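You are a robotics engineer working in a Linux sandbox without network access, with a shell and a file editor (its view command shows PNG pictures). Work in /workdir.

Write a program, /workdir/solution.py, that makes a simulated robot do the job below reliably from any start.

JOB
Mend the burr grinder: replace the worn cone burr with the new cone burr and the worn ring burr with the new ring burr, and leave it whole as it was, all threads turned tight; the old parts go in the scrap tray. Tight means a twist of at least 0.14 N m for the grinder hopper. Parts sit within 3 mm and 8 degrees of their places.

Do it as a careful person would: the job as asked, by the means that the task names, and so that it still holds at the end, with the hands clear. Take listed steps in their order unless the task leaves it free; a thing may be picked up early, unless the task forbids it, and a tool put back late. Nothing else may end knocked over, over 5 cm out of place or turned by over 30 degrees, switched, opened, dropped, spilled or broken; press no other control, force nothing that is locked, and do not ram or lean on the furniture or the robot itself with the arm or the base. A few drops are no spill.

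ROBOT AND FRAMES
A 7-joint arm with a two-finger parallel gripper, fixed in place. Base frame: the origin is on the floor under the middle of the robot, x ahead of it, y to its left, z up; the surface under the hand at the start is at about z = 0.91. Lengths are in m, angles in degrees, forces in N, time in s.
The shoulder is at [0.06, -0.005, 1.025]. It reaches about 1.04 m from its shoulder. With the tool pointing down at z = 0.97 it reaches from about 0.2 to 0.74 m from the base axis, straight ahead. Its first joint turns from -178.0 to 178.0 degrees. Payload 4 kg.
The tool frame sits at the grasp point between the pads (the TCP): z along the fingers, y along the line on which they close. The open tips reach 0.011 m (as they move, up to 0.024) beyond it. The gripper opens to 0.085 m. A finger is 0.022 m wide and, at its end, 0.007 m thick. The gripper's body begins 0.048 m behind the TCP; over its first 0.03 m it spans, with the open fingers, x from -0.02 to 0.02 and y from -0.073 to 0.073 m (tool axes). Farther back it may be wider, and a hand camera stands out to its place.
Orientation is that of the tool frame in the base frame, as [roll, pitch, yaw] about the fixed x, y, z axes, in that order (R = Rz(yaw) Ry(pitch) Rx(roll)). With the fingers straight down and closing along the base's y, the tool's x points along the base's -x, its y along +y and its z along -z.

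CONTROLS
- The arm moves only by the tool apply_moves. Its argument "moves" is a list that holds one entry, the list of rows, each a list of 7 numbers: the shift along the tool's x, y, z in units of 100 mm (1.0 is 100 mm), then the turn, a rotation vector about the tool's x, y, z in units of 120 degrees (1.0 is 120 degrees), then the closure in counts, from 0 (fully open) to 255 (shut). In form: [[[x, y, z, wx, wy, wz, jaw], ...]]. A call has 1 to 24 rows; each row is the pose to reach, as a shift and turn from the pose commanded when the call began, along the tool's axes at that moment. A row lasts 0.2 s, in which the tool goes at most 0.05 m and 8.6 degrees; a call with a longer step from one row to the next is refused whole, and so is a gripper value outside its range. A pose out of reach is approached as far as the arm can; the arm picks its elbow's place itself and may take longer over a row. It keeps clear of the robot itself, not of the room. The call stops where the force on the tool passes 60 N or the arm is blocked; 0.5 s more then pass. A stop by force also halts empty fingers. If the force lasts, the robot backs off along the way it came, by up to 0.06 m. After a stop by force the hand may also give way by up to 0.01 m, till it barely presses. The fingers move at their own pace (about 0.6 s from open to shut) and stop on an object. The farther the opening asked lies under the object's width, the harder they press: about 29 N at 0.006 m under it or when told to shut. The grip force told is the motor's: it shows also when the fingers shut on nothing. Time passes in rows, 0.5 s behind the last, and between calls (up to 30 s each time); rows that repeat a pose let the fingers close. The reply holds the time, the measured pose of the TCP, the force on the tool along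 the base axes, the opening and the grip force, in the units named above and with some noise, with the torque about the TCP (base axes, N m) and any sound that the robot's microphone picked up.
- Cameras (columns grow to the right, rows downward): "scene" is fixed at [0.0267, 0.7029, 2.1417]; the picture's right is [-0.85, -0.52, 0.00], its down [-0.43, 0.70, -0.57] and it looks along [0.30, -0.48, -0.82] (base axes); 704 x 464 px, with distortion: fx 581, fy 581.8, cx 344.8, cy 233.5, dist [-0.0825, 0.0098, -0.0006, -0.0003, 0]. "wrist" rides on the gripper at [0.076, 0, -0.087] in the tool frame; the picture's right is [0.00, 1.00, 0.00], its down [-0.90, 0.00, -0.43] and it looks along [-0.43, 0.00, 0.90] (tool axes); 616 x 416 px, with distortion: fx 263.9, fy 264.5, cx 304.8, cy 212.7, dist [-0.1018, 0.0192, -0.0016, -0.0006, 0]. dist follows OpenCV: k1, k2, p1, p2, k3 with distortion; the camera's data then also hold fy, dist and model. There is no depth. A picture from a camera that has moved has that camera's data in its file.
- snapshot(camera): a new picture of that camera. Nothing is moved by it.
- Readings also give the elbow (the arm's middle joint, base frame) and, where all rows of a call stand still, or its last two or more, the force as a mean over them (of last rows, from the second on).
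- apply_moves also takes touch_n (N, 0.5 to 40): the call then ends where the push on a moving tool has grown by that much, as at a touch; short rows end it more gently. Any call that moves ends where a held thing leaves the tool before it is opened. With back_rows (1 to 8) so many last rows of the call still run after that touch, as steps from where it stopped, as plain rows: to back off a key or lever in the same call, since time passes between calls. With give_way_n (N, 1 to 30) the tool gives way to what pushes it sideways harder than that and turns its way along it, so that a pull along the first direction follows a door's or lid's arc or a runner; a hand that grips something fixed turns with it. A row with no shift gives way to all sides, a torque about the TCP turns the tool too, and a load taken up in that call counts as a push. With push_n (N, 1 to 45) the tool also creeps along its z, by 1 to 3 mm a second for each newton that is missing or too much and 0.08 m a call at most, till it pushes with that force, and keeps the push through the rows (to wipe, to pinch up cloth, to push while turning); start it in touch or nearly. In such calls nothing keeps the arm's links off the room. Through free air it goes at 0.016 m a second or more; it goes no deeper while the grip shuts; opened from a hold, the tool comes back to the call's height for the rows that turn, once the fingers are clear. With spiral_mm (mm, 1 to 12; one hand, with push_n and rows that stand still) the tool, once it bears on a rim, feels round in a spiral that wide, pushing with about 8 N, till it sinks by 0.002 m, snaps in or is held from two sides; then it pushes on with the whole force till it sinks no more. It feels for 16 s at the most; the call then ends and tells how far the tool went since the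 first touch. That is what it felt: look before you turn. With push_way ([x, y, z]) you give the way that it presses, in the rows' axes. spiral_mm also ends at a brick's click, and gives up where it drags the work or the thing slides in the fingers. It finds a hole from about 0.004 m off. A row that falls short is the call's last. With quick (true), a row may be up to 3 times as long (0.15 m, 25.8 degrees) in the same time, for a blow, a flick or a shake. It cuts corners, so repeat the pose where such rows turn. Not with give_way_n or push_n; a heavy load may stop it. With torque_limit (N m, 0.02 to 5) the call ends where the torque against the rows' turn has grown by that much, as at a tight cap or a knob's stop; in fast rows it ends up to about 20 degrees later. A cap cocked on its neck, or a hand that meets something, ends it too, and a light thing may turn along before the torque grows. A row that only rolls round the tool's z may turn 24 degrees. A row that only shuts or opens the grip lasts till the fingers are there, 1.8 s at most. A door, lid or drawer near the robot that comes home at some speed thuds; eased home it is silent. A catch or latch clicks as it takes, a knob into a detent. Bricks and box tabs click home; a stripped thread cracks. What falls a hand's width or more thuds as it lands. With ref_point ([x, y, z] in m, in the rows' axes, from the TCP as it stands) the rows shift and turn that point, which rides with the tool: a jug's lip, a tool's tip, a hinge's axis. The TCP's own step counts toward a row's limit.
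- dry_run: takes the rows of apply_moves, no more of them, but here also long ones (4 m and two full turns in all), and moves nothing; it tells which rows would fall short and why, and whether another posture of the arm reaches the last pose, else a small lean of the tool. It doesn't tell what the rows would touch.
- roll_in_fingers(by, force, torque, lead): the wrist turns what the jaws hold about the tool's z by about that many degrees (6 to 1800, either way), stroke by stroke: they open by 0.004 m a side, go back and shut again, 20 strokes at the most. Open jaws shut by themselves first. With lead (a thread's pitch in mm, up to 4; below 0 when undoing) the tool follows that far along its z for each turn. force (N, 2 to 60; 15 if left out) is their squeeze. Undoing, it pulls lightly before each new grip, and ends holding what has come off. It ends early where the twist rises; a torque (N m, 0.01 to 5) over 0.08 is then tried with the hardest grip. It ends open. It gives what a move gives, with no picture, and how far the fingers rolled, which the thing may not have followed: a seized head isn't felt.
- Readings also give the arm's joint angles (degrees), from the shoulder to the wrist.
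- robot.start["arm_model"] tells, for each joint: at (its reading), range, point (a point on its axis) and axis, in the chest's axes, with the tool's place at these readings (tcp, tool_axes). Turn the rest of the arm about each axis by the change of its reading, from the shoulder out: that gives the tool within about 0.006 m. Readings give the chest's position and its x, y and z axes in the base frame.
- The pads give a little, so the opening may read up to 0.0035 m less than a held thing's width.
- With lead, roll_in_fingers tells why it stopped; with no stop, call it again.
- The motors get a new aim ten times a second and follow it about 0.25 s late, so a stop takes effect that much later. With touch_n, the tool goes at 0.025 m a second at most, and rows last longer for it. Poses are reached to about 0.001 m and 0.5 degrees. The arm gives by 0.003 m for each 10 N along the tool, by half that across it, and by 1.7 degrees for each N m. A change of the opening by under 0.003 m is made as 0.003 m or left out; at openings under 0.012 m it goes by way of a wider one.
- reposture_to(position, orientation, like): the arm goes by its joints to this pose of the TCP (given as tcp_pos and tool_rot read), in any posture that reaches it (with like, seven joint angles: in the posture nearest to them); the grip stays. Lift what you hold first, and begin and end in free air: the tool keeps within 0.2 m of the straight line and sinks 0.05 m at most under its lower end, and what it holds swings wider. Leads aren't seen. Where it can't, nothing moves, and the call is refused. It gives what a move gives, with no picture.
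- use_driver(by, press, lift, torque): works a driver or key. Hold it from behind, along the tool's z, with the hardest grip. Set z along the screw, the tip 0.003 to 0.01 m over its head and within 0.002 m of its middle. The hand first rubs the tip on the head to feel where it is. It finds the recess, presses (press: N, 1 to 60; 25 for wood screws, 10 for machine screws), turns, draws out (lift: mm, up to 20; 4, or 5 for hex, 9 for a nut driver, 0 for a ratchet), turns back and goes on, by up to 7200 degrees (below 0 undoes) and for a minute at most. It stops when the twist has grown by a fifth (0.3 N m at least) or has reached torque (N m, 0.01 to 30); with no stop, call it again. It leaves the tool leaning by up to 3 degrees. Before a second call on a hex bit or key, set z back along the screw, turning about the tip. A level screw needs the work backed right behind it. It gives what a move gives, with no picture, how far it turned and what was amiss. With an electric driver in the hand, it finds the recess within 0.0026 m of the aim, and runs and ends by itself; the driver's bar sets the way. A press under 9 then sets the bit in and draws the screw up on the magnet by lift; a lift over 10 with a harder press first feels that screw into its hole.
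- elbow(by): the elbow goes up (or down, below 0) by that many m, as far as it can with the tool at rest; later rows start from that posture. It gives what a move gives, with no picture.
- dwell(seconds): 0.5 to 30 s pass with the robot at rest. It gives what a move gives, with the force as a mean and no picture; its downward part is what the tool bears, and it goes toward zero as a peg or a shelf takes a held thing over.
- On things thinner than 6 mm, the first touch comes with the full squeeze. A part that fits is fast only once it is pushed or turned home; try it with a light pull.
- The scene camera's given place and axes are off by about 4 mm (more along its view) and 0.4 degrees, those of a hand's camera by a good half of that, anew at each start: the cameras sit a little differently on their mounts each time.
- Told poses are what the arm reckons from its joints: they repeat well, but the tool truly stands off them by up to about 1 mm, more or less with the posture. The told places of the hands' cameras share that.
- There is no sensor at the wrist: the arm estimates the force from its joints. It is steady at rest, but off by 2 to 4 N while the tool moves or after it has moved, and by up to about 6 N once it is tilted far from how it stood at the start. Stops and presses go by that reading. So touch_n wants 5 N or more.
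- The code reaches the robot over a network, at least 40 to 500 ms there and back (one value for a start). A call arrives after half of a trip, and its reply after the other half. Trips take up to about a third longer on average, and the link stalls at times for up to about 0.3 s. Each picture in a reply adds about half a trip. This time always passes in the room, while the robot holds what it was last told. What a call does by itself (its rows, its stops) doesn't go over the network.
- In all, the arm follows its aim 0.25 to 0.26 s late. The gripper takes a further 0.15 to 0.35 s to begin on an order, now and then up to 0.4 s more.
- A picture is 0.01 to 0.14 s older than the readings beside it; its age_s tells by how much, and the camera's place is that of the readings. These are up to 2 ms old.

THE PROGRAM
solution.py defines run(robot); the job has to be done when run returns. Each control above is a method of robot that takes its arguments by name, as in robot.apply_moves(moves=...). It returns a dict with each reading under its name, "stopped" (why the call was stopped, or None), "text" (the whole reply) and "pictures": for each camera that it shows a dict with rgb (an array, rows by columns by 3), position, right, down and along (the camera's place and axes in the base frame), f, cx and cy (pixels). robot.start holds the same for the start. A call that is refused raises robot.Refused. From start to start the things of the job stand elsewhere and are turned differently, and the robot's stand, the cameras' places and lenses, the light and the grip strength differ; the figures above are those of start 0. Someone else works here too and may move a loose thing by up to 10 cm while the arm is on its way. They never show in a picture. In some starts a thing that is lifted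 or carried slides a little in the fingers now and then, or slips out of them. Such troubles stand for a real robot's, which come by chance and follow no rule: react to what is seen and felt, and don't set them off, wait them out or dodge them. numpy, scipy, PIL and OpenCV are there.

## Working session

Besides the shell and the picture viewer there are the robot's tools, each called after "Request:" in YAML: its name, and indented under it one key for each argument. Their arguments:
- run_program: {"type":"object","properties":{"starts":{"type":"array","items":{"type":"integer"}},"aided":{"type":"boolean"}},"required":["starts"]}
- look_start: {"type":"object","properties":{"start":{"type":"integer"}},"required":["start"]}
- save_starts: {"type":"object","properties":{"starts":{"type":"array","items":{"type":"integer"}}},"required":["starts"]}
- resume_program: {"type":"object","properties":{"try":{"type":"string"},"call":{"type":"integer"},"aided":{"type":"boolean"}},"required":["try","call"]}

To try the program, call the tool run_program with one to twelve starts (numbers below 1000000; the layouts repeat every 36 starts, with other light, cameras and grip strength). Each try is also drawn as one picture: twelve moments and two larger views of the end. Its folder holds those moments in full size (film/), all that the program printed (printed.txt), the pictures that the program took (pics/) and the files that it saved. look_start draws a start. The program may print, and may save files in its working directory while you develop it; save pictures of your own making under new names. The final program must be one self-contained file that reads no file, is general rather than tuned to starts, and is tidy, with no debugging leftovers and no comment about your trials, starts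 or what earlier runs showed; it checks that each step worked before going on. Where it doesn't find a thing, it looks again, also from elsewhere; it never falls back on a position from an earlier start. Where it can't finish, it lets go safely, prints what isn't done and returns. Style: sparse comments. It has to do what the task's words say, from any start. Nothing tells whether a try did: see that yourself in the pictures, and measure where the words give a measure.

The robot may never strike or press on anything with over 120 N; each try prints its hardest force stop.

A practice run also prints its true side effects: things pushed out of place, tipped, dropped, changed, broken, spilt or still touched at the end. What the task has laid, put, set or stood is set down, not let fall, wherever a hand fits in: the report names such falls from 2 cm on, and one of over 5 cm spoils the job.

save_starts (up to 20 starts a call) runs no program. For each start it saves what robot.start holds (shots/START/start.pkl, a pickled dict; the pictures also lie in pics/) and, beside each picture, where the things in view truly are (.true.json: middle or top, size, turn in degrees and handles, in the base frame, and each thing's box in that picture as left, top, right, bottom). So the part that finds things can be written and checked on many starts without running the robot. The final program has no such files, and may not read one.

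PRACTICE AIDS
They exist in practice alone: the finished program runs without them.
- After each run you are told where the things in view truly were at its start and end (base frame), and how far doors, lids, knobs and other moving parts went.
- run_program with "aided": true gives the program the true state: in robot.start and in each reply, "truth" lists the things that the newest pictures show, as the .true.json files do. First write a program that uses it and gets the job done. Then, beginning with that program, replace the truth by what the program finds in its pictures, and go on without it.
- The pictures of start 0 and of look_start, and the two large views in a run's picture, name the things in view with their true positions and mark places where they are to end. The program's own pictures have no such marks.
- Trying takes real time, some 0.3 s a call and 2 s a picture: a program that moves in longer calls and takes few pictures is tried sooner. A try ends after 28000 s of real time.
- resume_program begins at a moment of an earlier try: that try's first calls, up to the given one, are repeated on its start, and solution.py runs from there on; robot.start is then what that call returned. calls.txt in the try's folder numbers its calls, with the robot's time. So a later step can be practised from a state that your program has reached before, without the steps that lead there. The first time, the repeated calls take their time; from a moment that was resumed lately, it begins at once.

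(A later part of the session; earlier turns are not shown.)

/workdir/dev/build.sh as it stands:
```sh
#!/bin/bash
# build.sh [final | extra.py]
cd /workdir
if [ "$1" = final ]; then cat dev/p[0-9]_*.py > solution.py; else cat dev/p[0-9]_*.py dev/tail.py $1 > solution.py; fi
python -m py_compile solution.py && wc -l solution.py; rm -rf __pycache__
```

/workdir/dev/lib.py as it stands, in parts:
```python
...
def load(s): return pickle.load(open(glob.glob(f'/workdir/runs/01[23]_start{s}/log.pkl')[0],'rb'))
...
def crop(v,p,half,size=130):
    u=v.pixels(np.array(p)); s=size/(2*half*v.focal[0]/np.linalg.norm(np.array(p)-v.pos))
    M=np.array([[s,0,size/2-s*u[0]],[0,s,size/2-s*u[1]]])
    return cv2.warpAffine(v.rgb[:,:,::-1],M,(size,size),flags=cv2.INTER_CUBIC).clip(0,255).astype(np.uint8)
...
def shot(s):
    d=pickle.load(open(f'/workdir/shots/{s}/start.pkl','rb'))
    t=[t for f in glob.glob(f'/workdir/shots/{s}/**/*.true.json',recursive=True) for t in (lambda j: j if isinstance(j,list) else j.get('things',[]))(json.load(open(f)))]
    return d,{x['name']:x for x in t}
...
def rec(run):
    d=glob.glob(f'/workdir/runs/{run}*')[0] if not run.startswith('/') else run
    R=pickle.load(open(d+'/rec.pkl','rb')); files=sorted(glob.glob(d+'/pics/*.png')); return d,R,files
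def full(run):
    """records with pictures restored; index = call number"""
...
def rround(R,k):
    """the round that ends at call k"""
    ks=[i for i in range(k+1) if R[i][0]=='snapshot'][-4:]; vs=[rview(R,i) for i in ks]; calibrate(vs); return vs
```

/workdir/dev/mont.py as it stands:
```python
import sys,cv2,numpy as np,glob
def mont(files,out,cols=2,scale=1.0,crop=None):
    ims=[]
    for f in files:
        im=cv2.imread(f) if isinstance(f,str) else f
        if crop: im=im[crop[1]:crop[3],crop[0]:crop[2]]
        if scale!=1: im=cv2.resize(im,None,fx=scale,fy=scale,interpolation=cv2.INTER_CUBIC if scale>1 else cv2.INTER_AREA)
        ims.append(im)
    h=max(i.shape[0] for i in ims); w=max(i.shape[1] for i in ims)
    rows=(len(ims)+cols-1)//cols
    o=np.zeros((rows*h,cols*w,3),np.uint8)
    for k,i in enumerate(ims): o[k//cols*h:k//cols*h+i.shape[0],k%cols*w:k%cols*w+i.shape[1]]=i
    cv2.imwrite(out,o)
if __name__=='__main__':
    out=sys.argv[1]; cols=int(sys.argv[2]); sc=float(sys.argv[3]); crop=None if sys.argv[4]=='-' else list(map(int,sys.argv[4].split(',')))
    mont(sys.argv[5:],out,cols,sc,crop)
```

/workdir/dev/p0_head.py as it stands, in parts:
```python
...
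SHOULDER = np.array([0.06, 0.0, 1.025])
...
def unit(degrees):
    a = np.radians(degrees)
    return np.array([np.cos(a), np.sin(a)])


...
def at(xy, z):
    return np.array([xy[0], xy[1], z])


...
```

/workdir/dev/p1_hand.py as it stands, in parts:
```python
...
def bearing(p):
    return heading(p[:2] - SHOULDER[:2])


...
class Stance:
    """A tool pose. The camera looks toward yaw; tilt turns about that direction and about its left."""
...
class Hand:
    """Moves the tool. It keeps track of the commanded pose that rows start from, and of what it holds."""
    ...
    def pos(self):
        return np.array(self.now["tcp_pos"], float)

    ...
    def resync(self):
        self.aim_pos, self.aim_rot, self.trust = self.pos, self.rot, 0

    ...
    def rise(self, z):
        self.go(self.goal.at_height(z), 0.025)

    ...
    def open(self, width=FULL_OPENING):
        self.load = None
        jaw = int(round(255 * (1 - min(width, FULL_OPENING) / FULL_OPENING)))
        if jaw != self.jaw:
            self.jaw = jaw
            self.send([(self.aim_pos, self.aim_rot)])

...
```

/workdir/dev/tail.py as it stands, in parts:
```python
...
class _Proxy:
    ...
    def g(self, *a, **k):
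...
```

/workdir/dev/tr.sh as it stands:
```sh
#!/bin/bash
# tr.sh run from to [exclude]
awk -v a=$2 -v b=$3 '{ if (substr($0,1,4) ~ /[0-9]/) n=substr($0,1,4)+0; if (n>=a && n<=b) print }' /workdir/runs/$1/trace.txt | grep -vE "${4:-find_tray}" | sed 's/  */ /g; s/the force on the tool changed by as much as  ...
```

Request:
run_program:
  starts: [13,16,12,17,18,19,20,21,22,24,25,26]
  aided: true

```text
start 13: the program ran to its end; ended at 460 s after 216 calls; force stops 0; side effects: none; picture: runs/022_start13/film.png
truly, at the start (base frame, m): new cone burr middle [0.547, 0.219, 0.932], turned 137.0 degrees; new ring burr middle [0.355, 0.198, 0.927], turned 56.0 degrees; grinder hopper middle [0.5, 0.0, 1.099], turned -90.0 degrees; scrap tray top [0.481, -0.239, 0.914], turned -114.0 degrees; burr grinder middle [0.488, 0.0, 0.994], turned -90.0 degrees; spares pad middle [0.368, 0.196, 0.912], turned -75.0 degrees; grinder leaflet middle [0.693, 0.016, 1.043], turned -94.0 degrees; scrap tray middle [0.481, -0.239, 0.924], turned -114.0 degrees
truly, at the end (base frame, m): new cone burr middle [0.5, 0.0, 1.082], turned -149.0 degrees; new ring burr middle [0.5, 0.0, 1.073], turned 93.0 degrees; grinder hopper middle [0.5, 0.0, 1.099], turned -148.0 degrees; worn cone burr middle [0.47, -0.267, 0.936], turned 158.0 degrees; worn ring burr middle [0.495, -0.21, 0.927], turned 164.0 degrees; scrap tray top [0.481, -0.239, 0.914], turned -114.0 degrees; burr grinder middle [0.487, 0.0, 0.994], turned -90.0 degrees; grinder leaflet middle [0.693, 0.016, 1.043], turned -94.0 degrees; scrap tray middle [0.481, -0.239, 0.924], turned -114.0 degrees; spares pad middle [0.368, 0.196, 0.912], turned -75.0 degrees
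truly, parts that move: tap lever turns from 0 (shut) to 40 (open) degrees: 0 at the start, 0 to 0 on the way, 0 at the end
The grinder is mended.
216 calls

start 16: the program ran to its end; ended at 645 s after 272 calls; force stops 0; side effects: none; picture: runs/022_start16/film.png
truly, at the start (base frame, m): new cone burr middle [0.324, 0.22, 0.935], turned -105.0 degrees; new ring burr middle [0.444, 0.29, 0.926], turned 31.0 degrees; grinder hopper middle [0.45, 0.1, 1.099], turned -90.0 degrees; scrap tray top [0.394, -0.107, 0.914], turned -95.0 degrees; grinder leaflet middle [0.635, -0.004, 1.043], turned -89.0 degrees; scrap tray middle [0.394, -0.107, 0.924], turned -95.0 degrees; burr grinder middle [0.438, 0.1, 0.994], turned -90.0 degrees; spares pad middle [0.407, 0.234, 0.912], turned -89.0 degrees
truly, at the end (base frame, m): new cone burr middle [0.45, 0.1, 1.082], turned 30.0 degrees; new ring burr middle [0.45, 0.1, 1.073], turned 89.0 degrees; grinder hopper middle [0.45, 0.1, 1.099], turned -150.0 degrees; worn cone burr middle [0.391, -0.139, 0.936], turned -23.0 degrees; worn ring burr middle [0.398, -0.076, 0.927], turned 167.0 degrees; scrap tray top [0.394, -0.107, 0.914], turned -95.0 degrees; burr grinder middle [0.438, 0.1, 0.994], turned -90.0 degrees; grinder leaflet middle [0.635, -0.004, 1.043], turned -89.0 degrees; spares pad middle [0.407, 0.233, 0.912], turned -89.0 degrees; scrap tray middle [0.394, -0.107, 0.924], turned -95.0 degrees
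truly, parts that move: tap lever turns from 0 (shut) to 40 (open) degrees: 0 at the start, 0 to 0 on the way, 0 at the end
The grinder is mended.
272 calls !! Mishap in take: the fingers did not get hold of the new cone burr

start 12: the program ran to its end; ended at 540 s after 237 calls; force stops 0; side effects: none; picture: runs/022_start12/film.png
truly, at the start (base frame, m): new cone burr middle [0.564, 0.108, 0.936], turned -70.0 degrees; new ring burr middle [0.603, 0.23, 0.923], turned -33.0 degrees; grinder hopper middle [0.55, -0.05, 1.099], turned -90.0 degrees; scrap tray top [0.46, -0.224, 0.914], turned -79.0 degrees; burr grinder middle [0.538, -0.05, 0.994], turned -90.0 degrees; spares pad middle [0.527, 0.147, 0.912], turned -114.0 degrees; scrap tray middle [0.46, -0.224, 0.924], turned -79.0 degrees; grinder leaflet middle [0.772, -0.035, 1.043], turned -94.0 degrees
truly, at the end (base frame, m): new cone burr middle [0.55, -0.05, 1.082], turned -29.0 degrees; new ring burr middle [0.55, -0.05, 1.073], turned -90.0 degrees; grinder hopper middle [0.55, -0.05, 1.099], turned -151.0 degrees; worn cone burr middle [0.467, -0.253, 0.936], turned 28.0 degrees; worn ring burr middle [0.454, -0.192, 0.927], turned -166.0 degrees; scrap tray top [0.46, -0.224, 0.914], turned -79.0 degrees; burr grinder middle [0.538, -0.05, 0.994], turned -90.0 degrees; grinder leaflet middle [0.772, -0.035, 1.043], turned -94.0 degrees; scrap tray middle [0.46, -0.224, 0.924], turned -79.0 degrees; spares pad middle [0.527, 0.147, 0.912], turned -114.0 degrees
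truly, parts that move: tap spout turns from 0 (shut) to 60 (open) degrees: 0 at the start, 0 to 0 on the way, 0 at the end; tap lever turns from 0 (shut) to 40 (open) degrees: 0 at the start, 0 to 0 on the way, 0 at the end
The grinder is mended.
237 calls !! Mishap in cross: the arm fell short

start 17: the program ran to its end; ended at 466 s after 207 calls; force stops 0; side effects: none; picture: runs/022_start17/film.png
truly, at the start (base frame, m): new cone burr middle [0.581, 0.135, 0.932], turned 61.0 degrees; new ring burr middle [0.335, 0.116, 0.923], turned -157.0 degrees; grinder hopper middle [0.5, 0.0, 1.099], turned -90.0 degrees; worn cone burr middle [0.5, 0.0, 1.082], turned -90.0 degrees; scrap tray top [0.435, -0.18, 0.914], turned -97.0 degrees; burr grinder middle [0.488, 0.0, 0.994], turned -90.0 degrees; scrap tray middle [0.435, -0.18, 0.924], turned -97.0 degrees; spares pad middle [0.43, 0.2, 0.912], turned -90.0 degrees; grinder leaflet middle [0.727, -0.125, 1.043], turned -92.0 degrees
truly, at the end (base frame, m): new cone burr middle [0.5, 0.0, 1.082], turned 90.0 degrees; new ring burr middle [0.5, 0.0, 1.073], turned -90.0 degrees; grinder hopper middle [0.5, 0.0, 1.099], turned -150.0 degrees; worn cone burr middle [0.433, -0.211, 0.936], turned 1.0 degrees; worn ring burr middle [0.44, -0.149, 0.927], turned 169.0 degrees; scrap tray top [0.435, -0.18, 0.914], turned -97.0 degrees; burr grinder middle [0.488, 0.0, 0.994], turned -90.0 degrees; grinder leaflet middle [0.727, -0.125, 1.043], turned -92.0 degrees; scrap tray middle [0.435, -0.18, 0.924], turned -97.0 degrees; spares pad middle [0.43, 0.2, 0.912], turned -90.0 degrees
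truly, parts that move: tap lever turns from 0 (shut) to 40 (open) degrees: 0 at the start, 0 to 0 on the way, 0 at the end
The grinder is mended.
207 calls

start 18: the program ran to its end; ended at 515 s after 232 calls; force stops 0; side effects: none; picture: runs/022_start18/film.png
truly, at the start (base frame, m): new cone burr middle [0.259, 0.163, 0.932], turned 61.0 degrees; new ring burr middle [0.468, 0.338, 0.923], turned 98.0 degrees; grinder hopper middle [0.45, 0.05, 1.099], turned -90.0 degrees; scrap tray top [0.4, -0.127, 0.914], turned -70.0 degrees; scrap tray middle [0.4, -0.127, 0.924], turned -70.0 degrees; burr grinder middle [0.438, 0.05, 0.994], turned -90.0 degrees; grinder leaflet middle [0.657, 0.085, 1.043], turned -83.0 degrees
truly, at the end (base frame, m): new cone burr middle [0.45, 0.05, 1.082], turned 90.0 degrees; new ring burr middle [0.45, 0.05, 1.073], turned 90.0 degrees; grinder hopper middle [0.45, 0.05, 1.099], turned -156.0 degrees; worn cone burr middle [0.411, -0.157, 0.936], turned 16.0 degrees; worn ring burr middle [0.389, -0.099, 0.927], turned -177.0 degrees; scrap tray top [0.4, -0.127, 0.914], turned -70.0 degrees; burr grinder middle [0.437, 0.05, 0.994], turned -90.0 degrees; grinder leaflet middle [0.657, 0.085, 1.043], turned -83.0 degrees; scrap tray middle [0.4, -0.127, 0.924], turned -70.0 degrees; spares pad middle [0.38, 0.25, 0.912], turned -90.0 degrees
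truly, parts that move: tap spout turns from 0 (shut) to 60 (open) degrees: 0 at the start, 0 to 0 on the way, 0 at the end; tap lever turns from 0 (shut) to 40 (open) degrees: 0 at the start, 0 to 0 on the way, 0 at the end
The grinder is mended.
232 calls !! Mishap in take: the new cone burr is no longer where it was seen

start 19: the program ran to its end; ended at 554 s after 256 calls; force stops 0; side effects: none; picture: runs/022_start19/film.png
truly, at the start (base frame, m): new cone burr middle [0.252, 0.14, 0.934], turned -60.0 degrees; new ring burr middle [0.356, 0.223, 0.923], turned 98.0 degrees; grinder hopper middle [0.45, 0.0, 1.099], turned -90.0 degrees; worn cone burr middle [0.45, 0.0, 1.082], turned -90.0 degrees; worn ring burr middle [0.45, 0.0, 1.073], turned -90.0 degrees; scrap tray top [0.436, -0.206, 0.914], turned -79.0 degrees; burr grinder middle [0.438, 0.0, 0.994], turned -90.0 degrees; grinder leaflet middle [0.64, -0.102, 1.043], turned -92.0 degrees; spares pad middle [0.337, 0.13, 0.912], turned -93.0 degrees; scrap tray middle [0.436, -0.206, 0.924], turned -79.0 degrees
truly, at the end (base frame, m): new cone burr middle [0.45, 0.0, 1.082], turned -30.0 degrees; new ring burr middle [0.45, 0.0, 1.073], turned 89.0 degrees; grinder hopper middle [0.45, 0.0, 1.099], turned -145.0 degrees; worn cone burr middle [0.442, -0.235, 0.936], turned -162.0 degrees; worn ring burr middle [0.429, -0.174, 0.927], turned -176.0 degrees; burr grinder middle [0.437, 0.0, 0.994], turned -90.0 degrees; grinder leaflet middle [0.64, -0.102, 1.043], turned -92.0 degrees; spares pad middle [0.337, 0.13, 0.912], turned -93.0 degrees; scrap tray middle [0.436, -0.206, 0.924], turned -79.0 degrees
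truly, parts that move: tap lever turns from 0 (shut) to 40 (open) degrees: 0 at the start, 0 to 0 on the way, 0 at the end
The grinder is mended.
256 calls !! Mishap in take: the new cone burr is no longer where it was seen

start 20: the program ran to its end; ended at 779 s after 359 calls; force stops 0; side effects: none; picture: runs/022_start20/film.png
truly, at the start (base frame, m): new cone burr middle [0.436, 0.086, 0.932], turned -148.0 degrees; new ring burr middle [0.47, 0.232, 0.927], turned 49.0 degrees; grinder hopper middle [0.6, 0.1, 1.099], turned -90.0 degrees; scrap tray top [0.486, -0.071, 0.914], turned -121.0 degrees; burr grinder middle [0.588, 0.1, 0.994], turned -90.0 degrees; scrap tray middle [0.486, -0.071, 0.924], turned -121.0 degrees; spares pad middle [0.497, 0.276, 0.912], turned -78.0 degrees; grinder leaflet middle [0.814, 0.119, 1.043], turned -88.0 degrees
truly, at the end (base frame, m): new cone burr middle [0.515, 0.174, 0.928], turned 89.0 degrees; new ring burr middle [0.47, 0.232, 0.927], turned 49.0 degrees; grinder hopper middle [0.462, 0.378, 0.949], turned 55.0 degrees; worn cone burr middle [0.47, -0.098, 0.936], turned -34.0 degrees; worn ring burr middle [0.503, -0.046, 0.927], turned 134.0 degrees; scrap tray top [0.486, -0.071, 0.914], turned -121.0 degrees; scrap tray middle [0.486, -0.071, 0.924], turned -121.0 degrees; burr grinder middle [0.587, 0.1, 0.994], turned -90.0 degrees
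truly, parts that move: tap spout turns from 0 (shut) to 60 (open) degrees: 0 at the start, 0 to 0 on the way, 0 at the end
Stopped because the new cone burr is not in sight. Not done: fit the new cone burr; fit the new ring burr; screw on the hopper.
359 calls !! Mishap in take: the new cone burr is no longer where it was seen|!! SOUND thud|!! Mishap in cross: a part slipped out of the fingers|!! Lost in find: the new cone burr is not in sight|!! Lost in find: the new cone burr is not in sight

start 21: the program ran to its end; ended at 619 s after 255 calls; force stops 0; side effects: none; picture: runs/022_start21/film.png
truly, at the start (base frame, m): new cone burr middle [0.346, 0.242, 0.935], turned -20.0 degrees; new ring burr middle [0.381, 0.075, 0.923], turned 101.0 degrees; grinder hopper middle [0.5, -0.05, 1.099], turned -90.0 degrees; worn cone burr middle [0.5, -0.05, 1.082], turned -90.0 degrees; worn ring burr middle [0.5, -0.05, 1.073], turned -90.0 degrees; scrap tray top [0.472, -0.245, 0.914], turned -81.0 degrees; burr grinder middle [0.488, -0.05, 0.994], turned -90.0 degrees; spares pad middle [0.411, 0.181, 0.912], turned -98.0 degrees; scrap tray middle [0.472, -0.245, 0.924], turned -81.0 degrees; grinder leaflet middle [0.707, -0.148, 1.043], turned -83.0 degrees
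truly, at the end (base frame, m): new cone burr middle [0.5, -0.05, 1.082], turned -30.0 degrees; new ring burr middle [0.5, -0.05, 1.073], turned 89.0 degrees; grinder hopper middle [0.5, -0.05, 1.099], turned -151.0 degrees; worn cone burr middle [0.476, -0.275, 0.936], turned 27.0 degrees; worn ring burr middle [0.466, -0.215, 0.927], turned -168.0 degrees; scrap tray top [0.472, -0.245, 0.914], turned -81.0 degrees; burr grinder middle [0.487, -0.05, 0.994], turned -90.0 degrees; grinder leaflet middle [0.707, -0.148, 1.043], turned -83.0 degrees; scrap tray middle [0.472, -0.245, 0.924], turned -81.0 degrees; spares pad middle [0.411, 0.181, 0.912], turned -98.0 degrees
truly, parts that move: tap lever turns from 0 (shut) to 40 (open) degrees: 0 at the start, 0 to 0 on the way, 0 at the end; tap spout turns from 0 (shut) to 60 (open) degrees: 0 at the start, 0 to 0 on the way, 0 at the end
The grinder is mended.
255 calls !! Mishap in take: the new ring burr is no longer where it was seen

start 22: the program ran to its end; ended at 516 s after 243 calls; force stops 0; side effects: none; picture: runs/022_start22/film.png
truly, at the start (base frame, m): new cone burr middle [0.325, 0.154, 0.932], turned -102.0 degrees; new ring burr middle [0.275, 0.342, 0.923], turned -25.0 degrees; grinder hopper middle [0.45, 0.1, 1.099], turned -90.0 degrees; scrap tray top [0.356, -0.089, 0.914], turned -62.0 degrees; burr grinder middle [0.438, 0.1, 0.994], turned -90.0 degrees; scrap tray middle [0.356, -0.089, 0.924], turned -62.0 degrees; grinder leaflet middle [0.641, 0.131, 1.043], turned -93.0 degrees
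truly, at the end (base frame, m): new cone burr middle [0.45, 0.1, 1.082], turned -30.0 degrees; new ring burr middle [0.45, 0.1, 1.073], turned -92.0 degrees; grinder hopper middle [0.45, 0.1, 1.099], turned -152.0 degrees; worn cone burr middle [0.371, -0.117, 0.936], turned -161.0 degrees; worn ring burr middle [0.343, -0.062, 0.927], turned -173.0 degrees; scrap tray top [0.356, -0.089, 0.914], turned -62.0 degrees; burr grinder middle [0.437, 0.1, 0.994], turned -90.0 degrees; grinder leaflet middle [0.641, 0.131, 1.043], turned -93.0 degrees; scrap tray middle [0.356, -0.089, 0.924], turned -62.0 degrees; spares pad middle [0.38, 0.3, 0.912], turned -90.0 degrees
The grinder is mended.
243 calls

start 24: the program ran to its end; ended at 445 s after 203 calls; force stops 0; side effects: none; picture: runs/022_start24/film.png
truly, at the start (base frame, m): new cone burr middle [0.328, 0.22, 0.932], turned 31.0 degrees; new ring burr middle [0.583, 0.356, 0.923], turned -1.0 degrees; grinder hopper middle [0.5, 0.1, 1.099], turned -90.0 degrees; scrap tray top [0.46, -0.085, 0.914], turned -76.0 degrees; scrap tray middle [0.46, -0.085, 0.924], turned -76.0 degrees; burr grinder middle [0.488, 0.1, 0.994], turned -90.0 degrees; grinder leaflet middle [0.71, 0.087, 1.043], turned -92.0 degrees
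truly, at the end (base frame, m): new cone burr middle [0.5, 0.1, 1.082], turned 90.0 degrees; new ring burr middle [0.5, 0.1, 1.073], turned 88.0 degrees; grinder hopper middle [0.5, 0.1, 1.099], turned -135.0 degrees; worn cone burr middle [0.468, -0.113, 0.936], turned 4.0 degrees; worn ring burr middle [0.452, -0.054, 0.927], turned -168.0 degrees; scrap tray top [0.46, -0.085, 0.914], turned -76.0 degrees; burr grinder middle [0.487, 0.1, 0.994], turned -90.0 degrees; grinder leaflet middle [0.71, 0.087, 1.043], turned -92.0 degrees; scrap tray middle [0.46, -0.085, 0.924], turned -76.0 degrees; spares pad middle [0.43, 0.3, 0.912], turned -90.0 degrees
truly, parts that move: tap spout turns from 0 (shut) to 60 (open) degrees: 0 at the start, 0 to 0 on the way, 0 at the end; tap lever turns from 0 (shut) to 40 (open) degrees: 0 at the start, 0 to 0 on the way, 0 at the end
The grinder is mended.
203 calls

start 25: the program ran to its end; ended at 25 s after 25 calls; force stops 0; side effects: none; picture: runs/022_start25/film.png
truly, at the start (base frame, m): new cone burr middle [0.27, 0.161, 0.932], turned 62.0 degrees; new ring burr middle [0.431, 0.195, 0.927], turned 35.0 degrees; grinder hopper middle [0.45, 0.05, 1.099], turned -90.0 degrees; scrap tray top [0.417, -0.156, 0.914], turned -92.0 degrees; burr grinder middle [0.438, 0.05, 0.994], turned -90.0 degrees; scrap tray middle [0.417, -0.156, 0.924], turned -92.0 degrees; spares pad middle [0.403, 0.233, 0.912], turned -94.0 degrees; grinder leaflet middle [0.651, 0.068, 1.043], turned -94.0 degrees
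truly, at the end (base frame, m): new cone burr middle [0.27, 0.161, 0.932], turned 62.0 degrees; new ring burr middle [0.431, 0.195, 0.927], turned 35.0 degrees; grinder hopper middle [0.45, 0.05, 1.099], turned -90.0 degrees; worn cone burr middle [0.45, 0.05, 1.082], turned -90.0 degrees; worn ring burr middle [0.45, 0.05, 1.073], turned -90.0 degrees; scrap tray top [0.417, -0.156, 0.914], turned -92.0 degrees; burr grinder middle [0.438, 0.05, 0.994], turned -90.0 degrees; scrap tray middle [0.417, -0.156, 0.924], turned -92.0 degrees; spares pad middle [0.403, 0.233, 0.912], turned -94.0 degrees; grinder leaflet middle [0.651, 0.068, 1.043], turned -94.0 degrees
Stopped because the arm fell short. Not done: find the grinder; look over the counter; take off the hopper; put the worn ring burr in the tray; put the worn cone burr in the tray; fit the new cone burr; fit the new ring burr; screw on the hopper.
25 calls !! Mishap in find_grinder: the arm fell short|!! Mishap in find_grinder: the arm fell short|!! Mishap in find_grinder: the arm fell short|!! Mishap in find_grinder: the arm fell short|!! Mishap in find_grinder: the arm fell short|!! Mishap in find_grinder: the arm fell short|!! Mishap in find_grinder: the arm fell short|!! Mishap in find_grinder: the arm fell short

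start 26: the program ran to its end; ended at 591 s after 248 calls; force stops 0; side effects: none; picture: runs/022_start26/film.png
truly, at the start (base frame, m): new cone burr middle [0.514, 0.244, 0.936], turned 138.0 degrees; new ring burr middle [0.344, 0.026, 0.923], turned -26.0 degrees; grinder hopper middle [0.55, 0.05, 1.099], turned -90.0 degrees; scrap tray top [0.526, -0.147, 0.914], turned -98.0 degrees; burr grinder middle [0.538, 0.05, 0.994], turned -90.0 degrees; scrap tray middle [0.526, -0.147, 0.924], turned -98.0 degrees; spares pad middle [0.569, 0.203, 0.912], turned -101.0 degrees; grinder leaflet middle [0.769, -0.042, 1.043], turned -91.0 degrees
truly, at the end (base frame, m): new cone burr middle [0.55, 0.05, 1.082], turned -90.0 degrees; new ring burr middle [0.55, 0.05, 1.073], turned -90.0 degrees; grinder hopper middle [0.55, 0.05, 1.099], turned -149.0 degrees; worn cone burr middle [0.521, -0.179, 0.936], turned 158.0 degrees; worn ring burr middle [0.531, -0.118, 0.927], turned 166.0 degrees; scrap tray top [0.526, -0.147, 0.914], turned -98.0 degrees; burr grinder middle [0.538, 0.05, 0.994], turned -90.0 degrees; grinder leaflet middle [0.769, -0.042, 1.043], turned -91.0 degrees; spares pad middle [0.569, 0.203, 0.912], turned -101.0 degrees; scrap tray middle [0.526, -0.147, 0.924], turned -98.0 degrees
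truly, parts that move: tap spout turns from 0 (shut) to 60 (open) degrees: 0 at the start, 0 to 0 on the way, 0 at the end; tap lever turns from 0 (shut) to 40 (open) degrees: 0 at the start, 0 to 0 on the way, 0 at the end; sink unit cupboard door turns from 0 (shut) to 94 (open) degrees: 0 at the start, 0 to 0 on the way, 0 at the end
The grinder is mended.
248 calls
```

```bash
cd /workdir && python - <<'E'
import glob,re,pickle
for d in sorted(glob.glob('runs/0[12][9128]_start*')):
    try: L=open(d+'/trace.txt').read()
    except: continue
    if 'fit_hopper' not in L: continue
    t=L[L.rindex('fit_hopper'):]
    a=re.findall(r'onto_seat.*yaw (-?[\d.]+)',t); b=re.findall(r'(?:feel_for|sits).*yaw (-?[\d.]+)',t)
    R=pickle.load(open(d+'/rec.pkl','rb')); g=[x for x in R[0][2].get('truth',[]) if x['name']=='burr grinder']
    if a and b and g: print(d[5:],'on %.0f end %.0f'%((float(a[-1])-g[0]['yaw'])%360,(float(b[-1])-g[0]['yaw']+180)%360-180),'turned',(float(a[-1])-float(b[-1]))%360+360, end=' | ')
E
echo; dev/tr.sh 022_start25 0 12 xx; python - <<'E'
exec(open('dev/lib.py').read())
d,R,f=rec('022_start25')
for k,(n,kw,r) in enumerate(R[:8]):
    if 'tcp_pos' in r and n!='snapshot': print(k,n,r['tcp_pos'],r['tool_rot'],r['joint angles'],[l for l in r.get('text','').split('\n') if 'reach' in l or 'short' in l])
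L=[l for l in open('runs/022_start12/trace.txt') if '!!' in l]; print(L); k=int(L[0][:4])
d,R,f=rec('022_start12')
for k,(n,kw,r) in list(enumerate(R))[k-2:k+2]:
    if 'tcp_pos' in r and n!='snapshot': print(k,n,r['tcp_pos'],r['tool_rot'],r['joint angles'],[l for l in r.get('text','').split('\n') if 'reach' in l or 'short' in l])
E
```

```text
019_start11 on 122 end -58 turned 540.0 | 019_start12 on 117 end -63 turned 540.0 | 019_start14 on 115 end -65 turned 540.0 | 019_start23 on 115 end -65 turned 540.0 | 019_start28 on 124 end -56 turned 540.0 | 019_start32 on 117 end -63 turned 540.0 | 019_start4 on 124 end -54 turned 538.0 | 019_start7 on 121 end -57 turned 538.0 | 019_start9 on 319 end 139 turned 540.0 | 021_start15 on 122 end -57 turned 539.0 | 021_start9 on 121 end -58 turned 539.0 | 022_start12 on 118 end -61 turned 539.0 | 022_start13 on 122 end -58 turned 540.0 | 022_start16 on 119 end -60 turned 539.0 | 022_start17 on 118 end -60 turned 538.0 | 022_start18 on 113 end -66 turned 539.0 | 022_start19 on 125 end -55 turned 540.0 | 022_start21 on 116 end -61 turned 537.0 | 022_start22 on 117 end -62 turned 539.0 | 022_start24 on 135 end -45 turned 540.0 | 022_start26 on 121 end -59 turned 540.0 | 
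 0 0.0 find_grinder
 3 7.0 !! Mishap in find_grinder: the arm fell short
 3 7.0 recover
 4 7.8 find_grinder
 6 9.4 !! Mishap in find_grinder: the arm fell short
 6 9.4 recover
 7 10.2 find_grinder
 9 11.8 !! Mishap in find_grinder: the arm fell short
 9 11.8 recover
 10 12.6 find_grinder
 12 14.3 !! Mishap in find_grinder: the arm fell short
 12 14.3 recover
0 start [0.3701, 0.0382, 1.1299] [-179.8, -0.1, 179.8] [-107.2, -31.4, -68.1, 89.9, -29.3, 101.2, -144.0] []
1 apply_moves [0.3693, 0.0379, 1.2101] [-179.7, 0.0, 179.8] [-111.1, -27.6, -68.7, 74.1, -27.9, 113.8, -147.5] []
2 apply_moves [0.2955, 0.0292, 1.2102] [-179.9, 0.0, -54.7] [-41.4, -11.1, -34.7, 83.7, -6.6, 105.3, -49.3] ["out of reach, approached as far as the arm can: row 17 (row 17: the arm would meet the robot's body; short by 0.004 m and 7.0 degrees)"]
3 apply_moves [0.2956, 0.0292, 1.2103] [-179.9, 0.0, -54.8] [-41.4, -11.0, -34.7, 83.6, -6.6, 105.3, -49.3] ["out of reach, approached as far as the arm can: row 1 (row 1: the arm would meet the robot's body; short by 0.005 m and 8.0 degrees)"]
4 apply_moves [0.2956, 0.0292, 1.2103] [-179.9, 0.0, -54.8] [-41.4, -11.0, -34.7, 83.6, -6.6, 105.3, -49.3] []
5 apply_moves [0.2955, 0.0291, 1.2094] [-179.9, 0.1, -54.8] [-41.4, -11.1, -34.7, 83.8, -6.6, 105.2, -49.3] []
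6 apply_moves [0.2956, 0.0291, 1.2097] [-179.9, 0.0, -54.8] [-41.4, -11.1, -34.7, 83.8, -6.6, 105.2, -49.3] ["out of reach, approached as far as the arm can: row 1 (row 1: the arm would meet the robot's body; short by 0.005 m and 8.0 degrees)"]
7 apply_moves [0.2956, 0.029, 1.2097] [-179.9, 0.0, -54.8] [-41.4, -11.1, -34.7, 83.8, -6.6, 105.2, -49.3] []
['  26   56.9   !! Mishap in cross: the arm fell short\n']
24 apply_moves [0.4782, -0.0391, 1.2091] [179.9, 0.1, -5.2] [-161.4, -20.8, -132.4, 55.7, -16.0, 109.4, 16.4] []
25 elbow [0.4778, -0.0389, 1.2094] [180.0, 0.1, -5.2] [-167.8, -18.7, -145.1, 56.0, -11.1, 108.3, 12.5] ['out of reach, approached as far as the arm can: row 1']
26 apply_moves [0.4644, -0.1914, 1.2086] [179.7, 0.3, 96.7] [-175.3, -32.8, -100.4, 49.8, -37.2, 117.4, 150.2] ['out of reach, approached as far as the arm can: row 15 (row 15: joint 1, 6 at its end (1 is at the shoulder); short by 0.007 m and 4.0 degrees)']
27 apply_moves [0.4643, -0.1914, 1.2089] [179.7, 0.4, 96.6] [-175.3, -32.8, -100.5, 49.8, -37.1, 117.3, 150.0] []
```

```bash
cd /workdir && awk '/fit_burr/{f=1} f' runs/022_start20/trace.txt | grep -vE "find_tray|  new ring|  hopper" | sed 's/  */ /g' | cut -c1-170 | head -42; grep -B22 -A12 "did not get hold" runs/022_start16/trace.txt | grep -vE "find_tray|  new ring|  hopper" | sed 's/  */ /g' | cut -c1-170
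```

```text
 93 229.1 fit_burr new cone burr 
 93 229.1 find new cone burr
 96 235.3 cross: G[-163.6, -15.5] z1104.9 twist 315 tilt [0.0, 0.0] w85.2 wall 294 j1 -11 j3 -30
 103 245.5 survey: at G[-163.5, -15.8] z1105 
 new cone burr [437.1, 85.3, 932.0] tilt 0>0 sc 0.67 steady err [1.1, -0.7, 0.0] true tilt 0 yaw -148.0
 103 245.5 take new cone burr
 106 258.8 cross: G[-163.0, -16.9] z1104.9 twist 217 tilt [0.0, 0.0] w38.1 wall 274 j1 1 j3 -15
 109 263.1 !! Mishap in take: the new cone burr is no longer where it was seen
 109 263.1 recover
 110 265.7 fit_burr new cone burr 
 110 265.7 find new cone burr
 112 270.7 cross: G[-163.3, -16.9] z1170.0 twist 315 tilt [0.0, 0.0] w85.2 wall 294 j1 -11 j3 -31
 120 282.1 survey: at G[-162.9, -16.5] z1105 
 new cone burr [436.1, 85.4, 932.0] tilt 0>0 sc 0.69 steady err [0.1, -0.6, 0.0] true tilt 0 yaw -148.0
 120 282.1 take new cone burr
 123 294.6 cross: G[-164.0, -17.0] z1105.4 twist 217 tilt [0.0, 0.0] w38.1 wall 275 j1 0 j3 -15
 127 302.1 take: G[-163.8, -17.1] z959.9 twist 217 tilt [0, 0] w14.1 lean 0.0 load [-0.1, -0.0, 49.9]
 129 305.8 . apply_moves {} row 8: the held thing left the tool; the commanded pose is now t [547.1, 96.3, 1142.4] 
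 129 305.8 !! SOUND thud
 129 305.8 !! Mishap in cross: a part slipped out of the fingers
 129 305.8 recover
 131 308.2 fit_burr new cone burr 
 133 312.4 cross: G[0.2, 0.1] z1169.3 twist 315 tilt [0.0, 0.0] w85.2 wall 132 j1 3 j3 -28
 141 323.7 follow_grinder: [600.4, 99.9] yaw -0.8 err [0.9, -0.1] -0.8
 141 323.7 find new cone burr
 143 327.1 cross: G[-53.5, -5.0] z1170.1 twist 45 tilt [0.0, 0.0] w85.2 wall 181 j1 22 j3 23
 150 337.1 survey: at G[-53.4, -4.3] z1170 
 151 344.2 cross: G[-0.8, 0.1] z1169.7 twist 315 tilt [0.0, 0.0] w85.2 wall 148 j1 4 j3 -27
 158 354.3 survey: at G[0.1, 0.4] z1170 
 159 364.6 cross: G[-190.5, 0.2] z1169.8 twist 45 tilt [0.0, 0.0] w85.2 wall 316 j1 25 j3 10
 166 374.6 survey: at G[-189.6, 0.1] z1170 
 new cone burr [515.5, 172.2, 935.0] tilt 26>-133 sc 0.56 err [0.5, -1.8, 7.0] true tilt 126 yaw 89.0
 167 382.3 cross: G[-85.7, 71.5] z1169.0 twist 315 tilt [0.0, 0.0] w85.2 wall 225 j1 13 j3 -16
 175 393.7 survey: at G[-86.3, 71.0] z1105 
 177 401.2 cross: G[30.3, -160.1] z1169.9 twist 45 tilt [0.0, 0.0] w85.2 wall 135 j1 2 j3 40
 184 411.4 survey: at G[29.5, -160.1] z1170 
 185 418.5 cross: G[-89.3, -190.4] z1170.1 twist 315 tilt [0.0, 0.0] w85.2 wall 159 j1 -5 j3 10
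 192 428.8 survey: at G[-89.4, -190.0] z1170 
 193 437.3 cross: G[-90.4, 189.1] z1170.3 twist 45 tilt [0.0, 0.0] w85.2 wall 149 j1 48 j3 53
 200 448.1 survey: at G[-90.1, 189.8] z1170 
 new cone burr [520.7, 184.5, 932.0] tilt 0>0 sc 0.58 steady err [5.7, 10.5, 4.0] true tilt 126 yaw 89.0
 201 453.4 cross: G[-81.3, 82.5] z1169.6 twist 315 tilt [0.0, 0.0] w85.2 wall 248 j1 27 j3 12
 68 192.9 cross: G[-50.4, -177.6] z997.4 twist 100 tilt [0.0, -0.0] w43.1 wall 125 j1 7 j3 24
 69 192.9 tray_under: True
 70 196.7 . apply_moves {'touch_n': 6} row 12: the force on the tool changed by as much as was asked; t [398.0, -76.8, 948.2] 
 70 196.7 lower: True G[-50.6, -177.2] z948.2 twist 100 tilt [0.0, -0.0] w43.1 miss 0.1
 72 199.4 scrap worn cone burr 
 72 199.4 take worn cone burr
 75 206.4 cross: G[0.2, -0.2] z1141.9 twist 176 tilt [0.0, 0.0] w37.5 wall 143 j1 19 j3 7
 78 210.5 take: G[0.6, -0.0] z1110.1 twist 176 tilt [0, 0] w13.6 lean 0.0 load [-0.6, -0.0, 50.1]
 80 214.7 cross: G[-57.2, -238.4] z1014.1 twist 280 tilt [0.0, 0.0] w13.6 wall 103 j1 -40 j3 -20
 81 214.7 tray_under: True
 82 218.3 . apply_moves {'touch_n': 6} row 12: the force on the tool changed by as much as was asked; t [391.4, -138.5, 967.2] 
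 82 218.3 lower: True G[-56.6, -239.0] z967.2 twist 280 tilt [0.0, 0.0] w13.6 miss 3.1
 84 220.9 fit_burr new cone burr 
 84 220.9 find new cone burr
 87 228.2 cross: G[-128.8, 119.4] z1105.5 twist 315 tilt [0.0, 0.0] w85.3 wall 208 j1 -3 j3 -50
 94 239.0 survey: at G[-128.4, 119.3] z1105 
 new cone burr [333.2, 224.9, 920.9] tilt 95>42 sc 0.56 err [9.2, 4.9, -14.1] true tilt 14 yaw -105.0
 94 239.0 take new cone burr
 96 249.6 cross: G[-108.9, 131.8] z1105.4 twist 182 tilt [0.0, 0.0] w37.5 wall 169 j1 7 j3 -39
 99 257.3 . apply_moves {'touch_n': 7} row 6: the force on the tool changed by as much as was asked; th [342.2, 232.7, 937.0] 
 101 259.9 !! Mishap in take: the fingers did not get hold of the new cone burr
 101 259.9 recover
 103 264.2 fit_burr new cone burr 
 103 264.2 find new cone burr
 105 270.6 cross: G[-117.8, 124.2] z1170.3 twist 315 tilt [0.0, 0.0] w85.3 wall 200 j1 -10 j3 -64
 113 282.6 survey: at G[-118.6, 124.1] z1105 
 new cone burr [320.8, 214.0, 933.4] tilt 8>166 sc 0.73 err [-0.2, -0.0, -0.6] true tilt 11 yaw -95.0
 113 282.6 take new cone burr
 115 293.2 cross: G[-132.7, 113.0] z1105.0 twist 130 tilt [0.0, 0.0] w38.1 wall 214 j1 13 j3 -29
 120 301.6 take: G[-132.5, 113.5] z961.2 twist 130 tilt [0, 0] w13.9 lean 0.0 load [4.7, 0.3, 49.6]
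 120 301.6 set_aside
```

```bash
cd /workdir && cat > /tmp/a.py <<'E'
exec(open('dev/lib.py').read())
d,R,f=rec('022_start12')
for k,(n,kw,r) in list(enumerate(R))[:26]:
    if 'tcp_pos' in r and n!='snapshot': print(k,n[:5],r['tcp_pos'],r['joint angles'])
R=full('022_start20'); vs=rround(R,175)
ims=[crop(v,[0.515,0.174,0.928],0.05,320) for v in vs]
a=cv2.imread(sorted(glob.glob('runs/022_start25/film/*'))[-1]); b=cv2.imread(sorted(glob.glob('runs/022_start26/film/*'))[1])
cv2.imwrite('v/a.png',np.vstack([np.hstack(ims),np.hstack([a,b])]))
for s in (25,26,0,9): print(s, shot(s)[0]['pictures']['scene']['position'])
E
python /tmp/a.py
```

```text
0 start [0.3736, -0.0074, 1.1293] [-113.2, -26.9, -72.0, 89.9, -26.0, 98.2, -140.8]
1 apply [0.3735, -0.0079, 1.2102] [-117.7, -23.9, -73.3, 73.8, -24.8, 111.5, -143.7]
2 apply [0.2698, -0.0056, 1.2098] [-110.9, 20.0, -135.9, 86.3, 14.6, 107.7, -39.0]
3 apply [0.26, -0.0047, 1.2098] [-106.3, 22.7, -137.0, 87.2, 16.3, 109.0, -29.0]
4 elbow [0.2599, -0.005, 1.2099] [-137.3, 16.3, -149.0, 87.4, 8.7, 106.3, -11.9]
5 apply [0.4798, -0.0092, 1.21] [-158.0, -20.6, -133.8, 55.4, -15.4, 109.5, 16.0]
6 elbow [0.4797, -0.0093, 1.21] [-164.2, -18.8, -145.8, 55.7, -10.8, 108.5, 12.4]
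8 apply [0.4809, -0.0113, 1.209] [-164.4, -18.7, -145.5, 56.0, -11.2, 108.0, 12.4]
9 apply [0.2596, -0.0056, 1.2092] [-137.7, 16.5, -149.3, 87.8, 8.6, 106.0, -11.7]
10 elbow [0.2602, -0.0055, 1.2093] [-137.7, 16.2, -149.0, 87.6, 8.5, 106.1, -11.4]
11 apply [0.4785, -0.0115, 1.2111] [-157.6, -20.5, -132.4, 55.6, -16.0, 109.6, 16.3]
12 elbow [0.479, -0.0113, 1.211] [-164.1, -18.7, -145.1, 55.8, -11.2, 108.6, 12.5]
13 apply [0.55, -0.0485, 1.2099] [-175.3, -31.2, -143.7, 36.4, -20.0, 116.1, 147.8]
15 apply [0.5498, -0.0486, 1.2097] [-171.7, -33.2, -130.9, 35.7, -27.8, 118.2, 61.1]
17 apply [0.5501, -0.0484, 1.2097] [-172.0, -32.9, -132.4, 35.9, -26.8, 117.8, -29.1]
19 apply [0.5504, -0.0483, 1.2093] [-171.5, -32.7, -131.7, 36.5, -27.0, 117.3, -119.2]
21 apply [0.5503, -0.0479, 1.2095] [-171.4, -32.7, -131.7, 36.5, -27.0, 117.3, -119.1]
22 apply [0.2588, -0.0192, 1.2102] [-134.7, 17.3, -145.7, 87.4, 10.0, 106.6, -15.1]
23 elbow [0.2591, -0.019, 1.2099] [-167.1, 14.3, -164.0, 87.8, 4.2, 105.8, -2.0]
24 apply [0.4782, -0.0391, 1.2091] [-161.4, -20.8, -132.4, 55.7, -16.0, 109.4, 16.4]
25 elbow [0.4778, -0.0389, 1.2094] [-167.8, -18.7, -145.1, 56.0, -11.1, 108.3, 12.5]
25 [-0.17  0.85  1.9 ]
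26 [0.11 0.72 1.6 ]
0 [0.03 0.7  2.14]
9 [0.08 0.08 2.  ]
```

View /workdir/v/a.png

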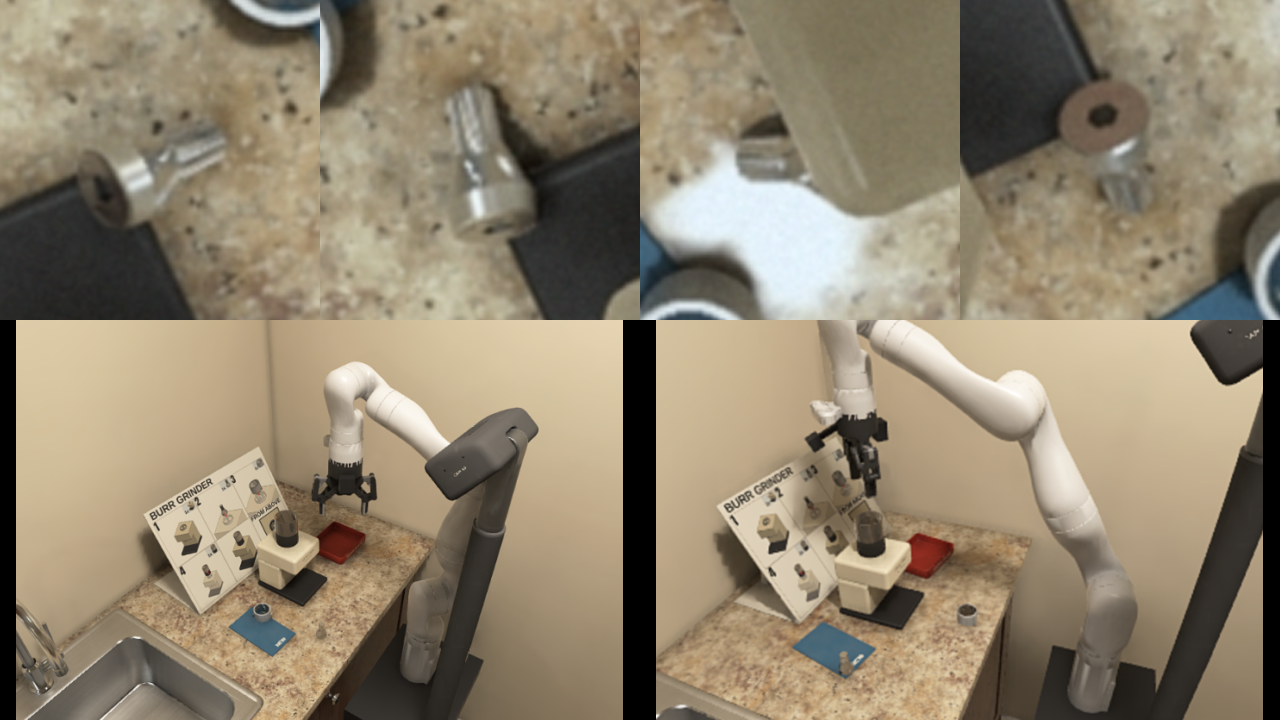

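```bash
cd /workdir && cat > dev/x_rep.py <<'E'
def experiment(robot):
    hand = Hand(robot)
    hand.rise(1.23)
    print(hand.now["joint angles"])
    for k in range(3):
        b = bearing(hand.pos)
        s = Stance(at(SHOULDER[:2] + 0.40 * unit(b), 1.23), b + 180)
        try:
            hand.now = robot.reposture_to(position=s.pos.tolist(), orientation=Rotation.from_matrix(s.rot).as_euler("xyz", degrees=True).tolist(), like=[b, 14, 0, 57, 0, 109, 0])
            print(k, hand.now["clock"], hand.now["joint angles"], hand.now["tcp_pos"], hand.now["stopped"])
        except robot.Refused as e:
            print("refused", e)
        hand.resync()
E
dev/build.sh dev/x_rep.py
```

```text
1715 solution.py
```

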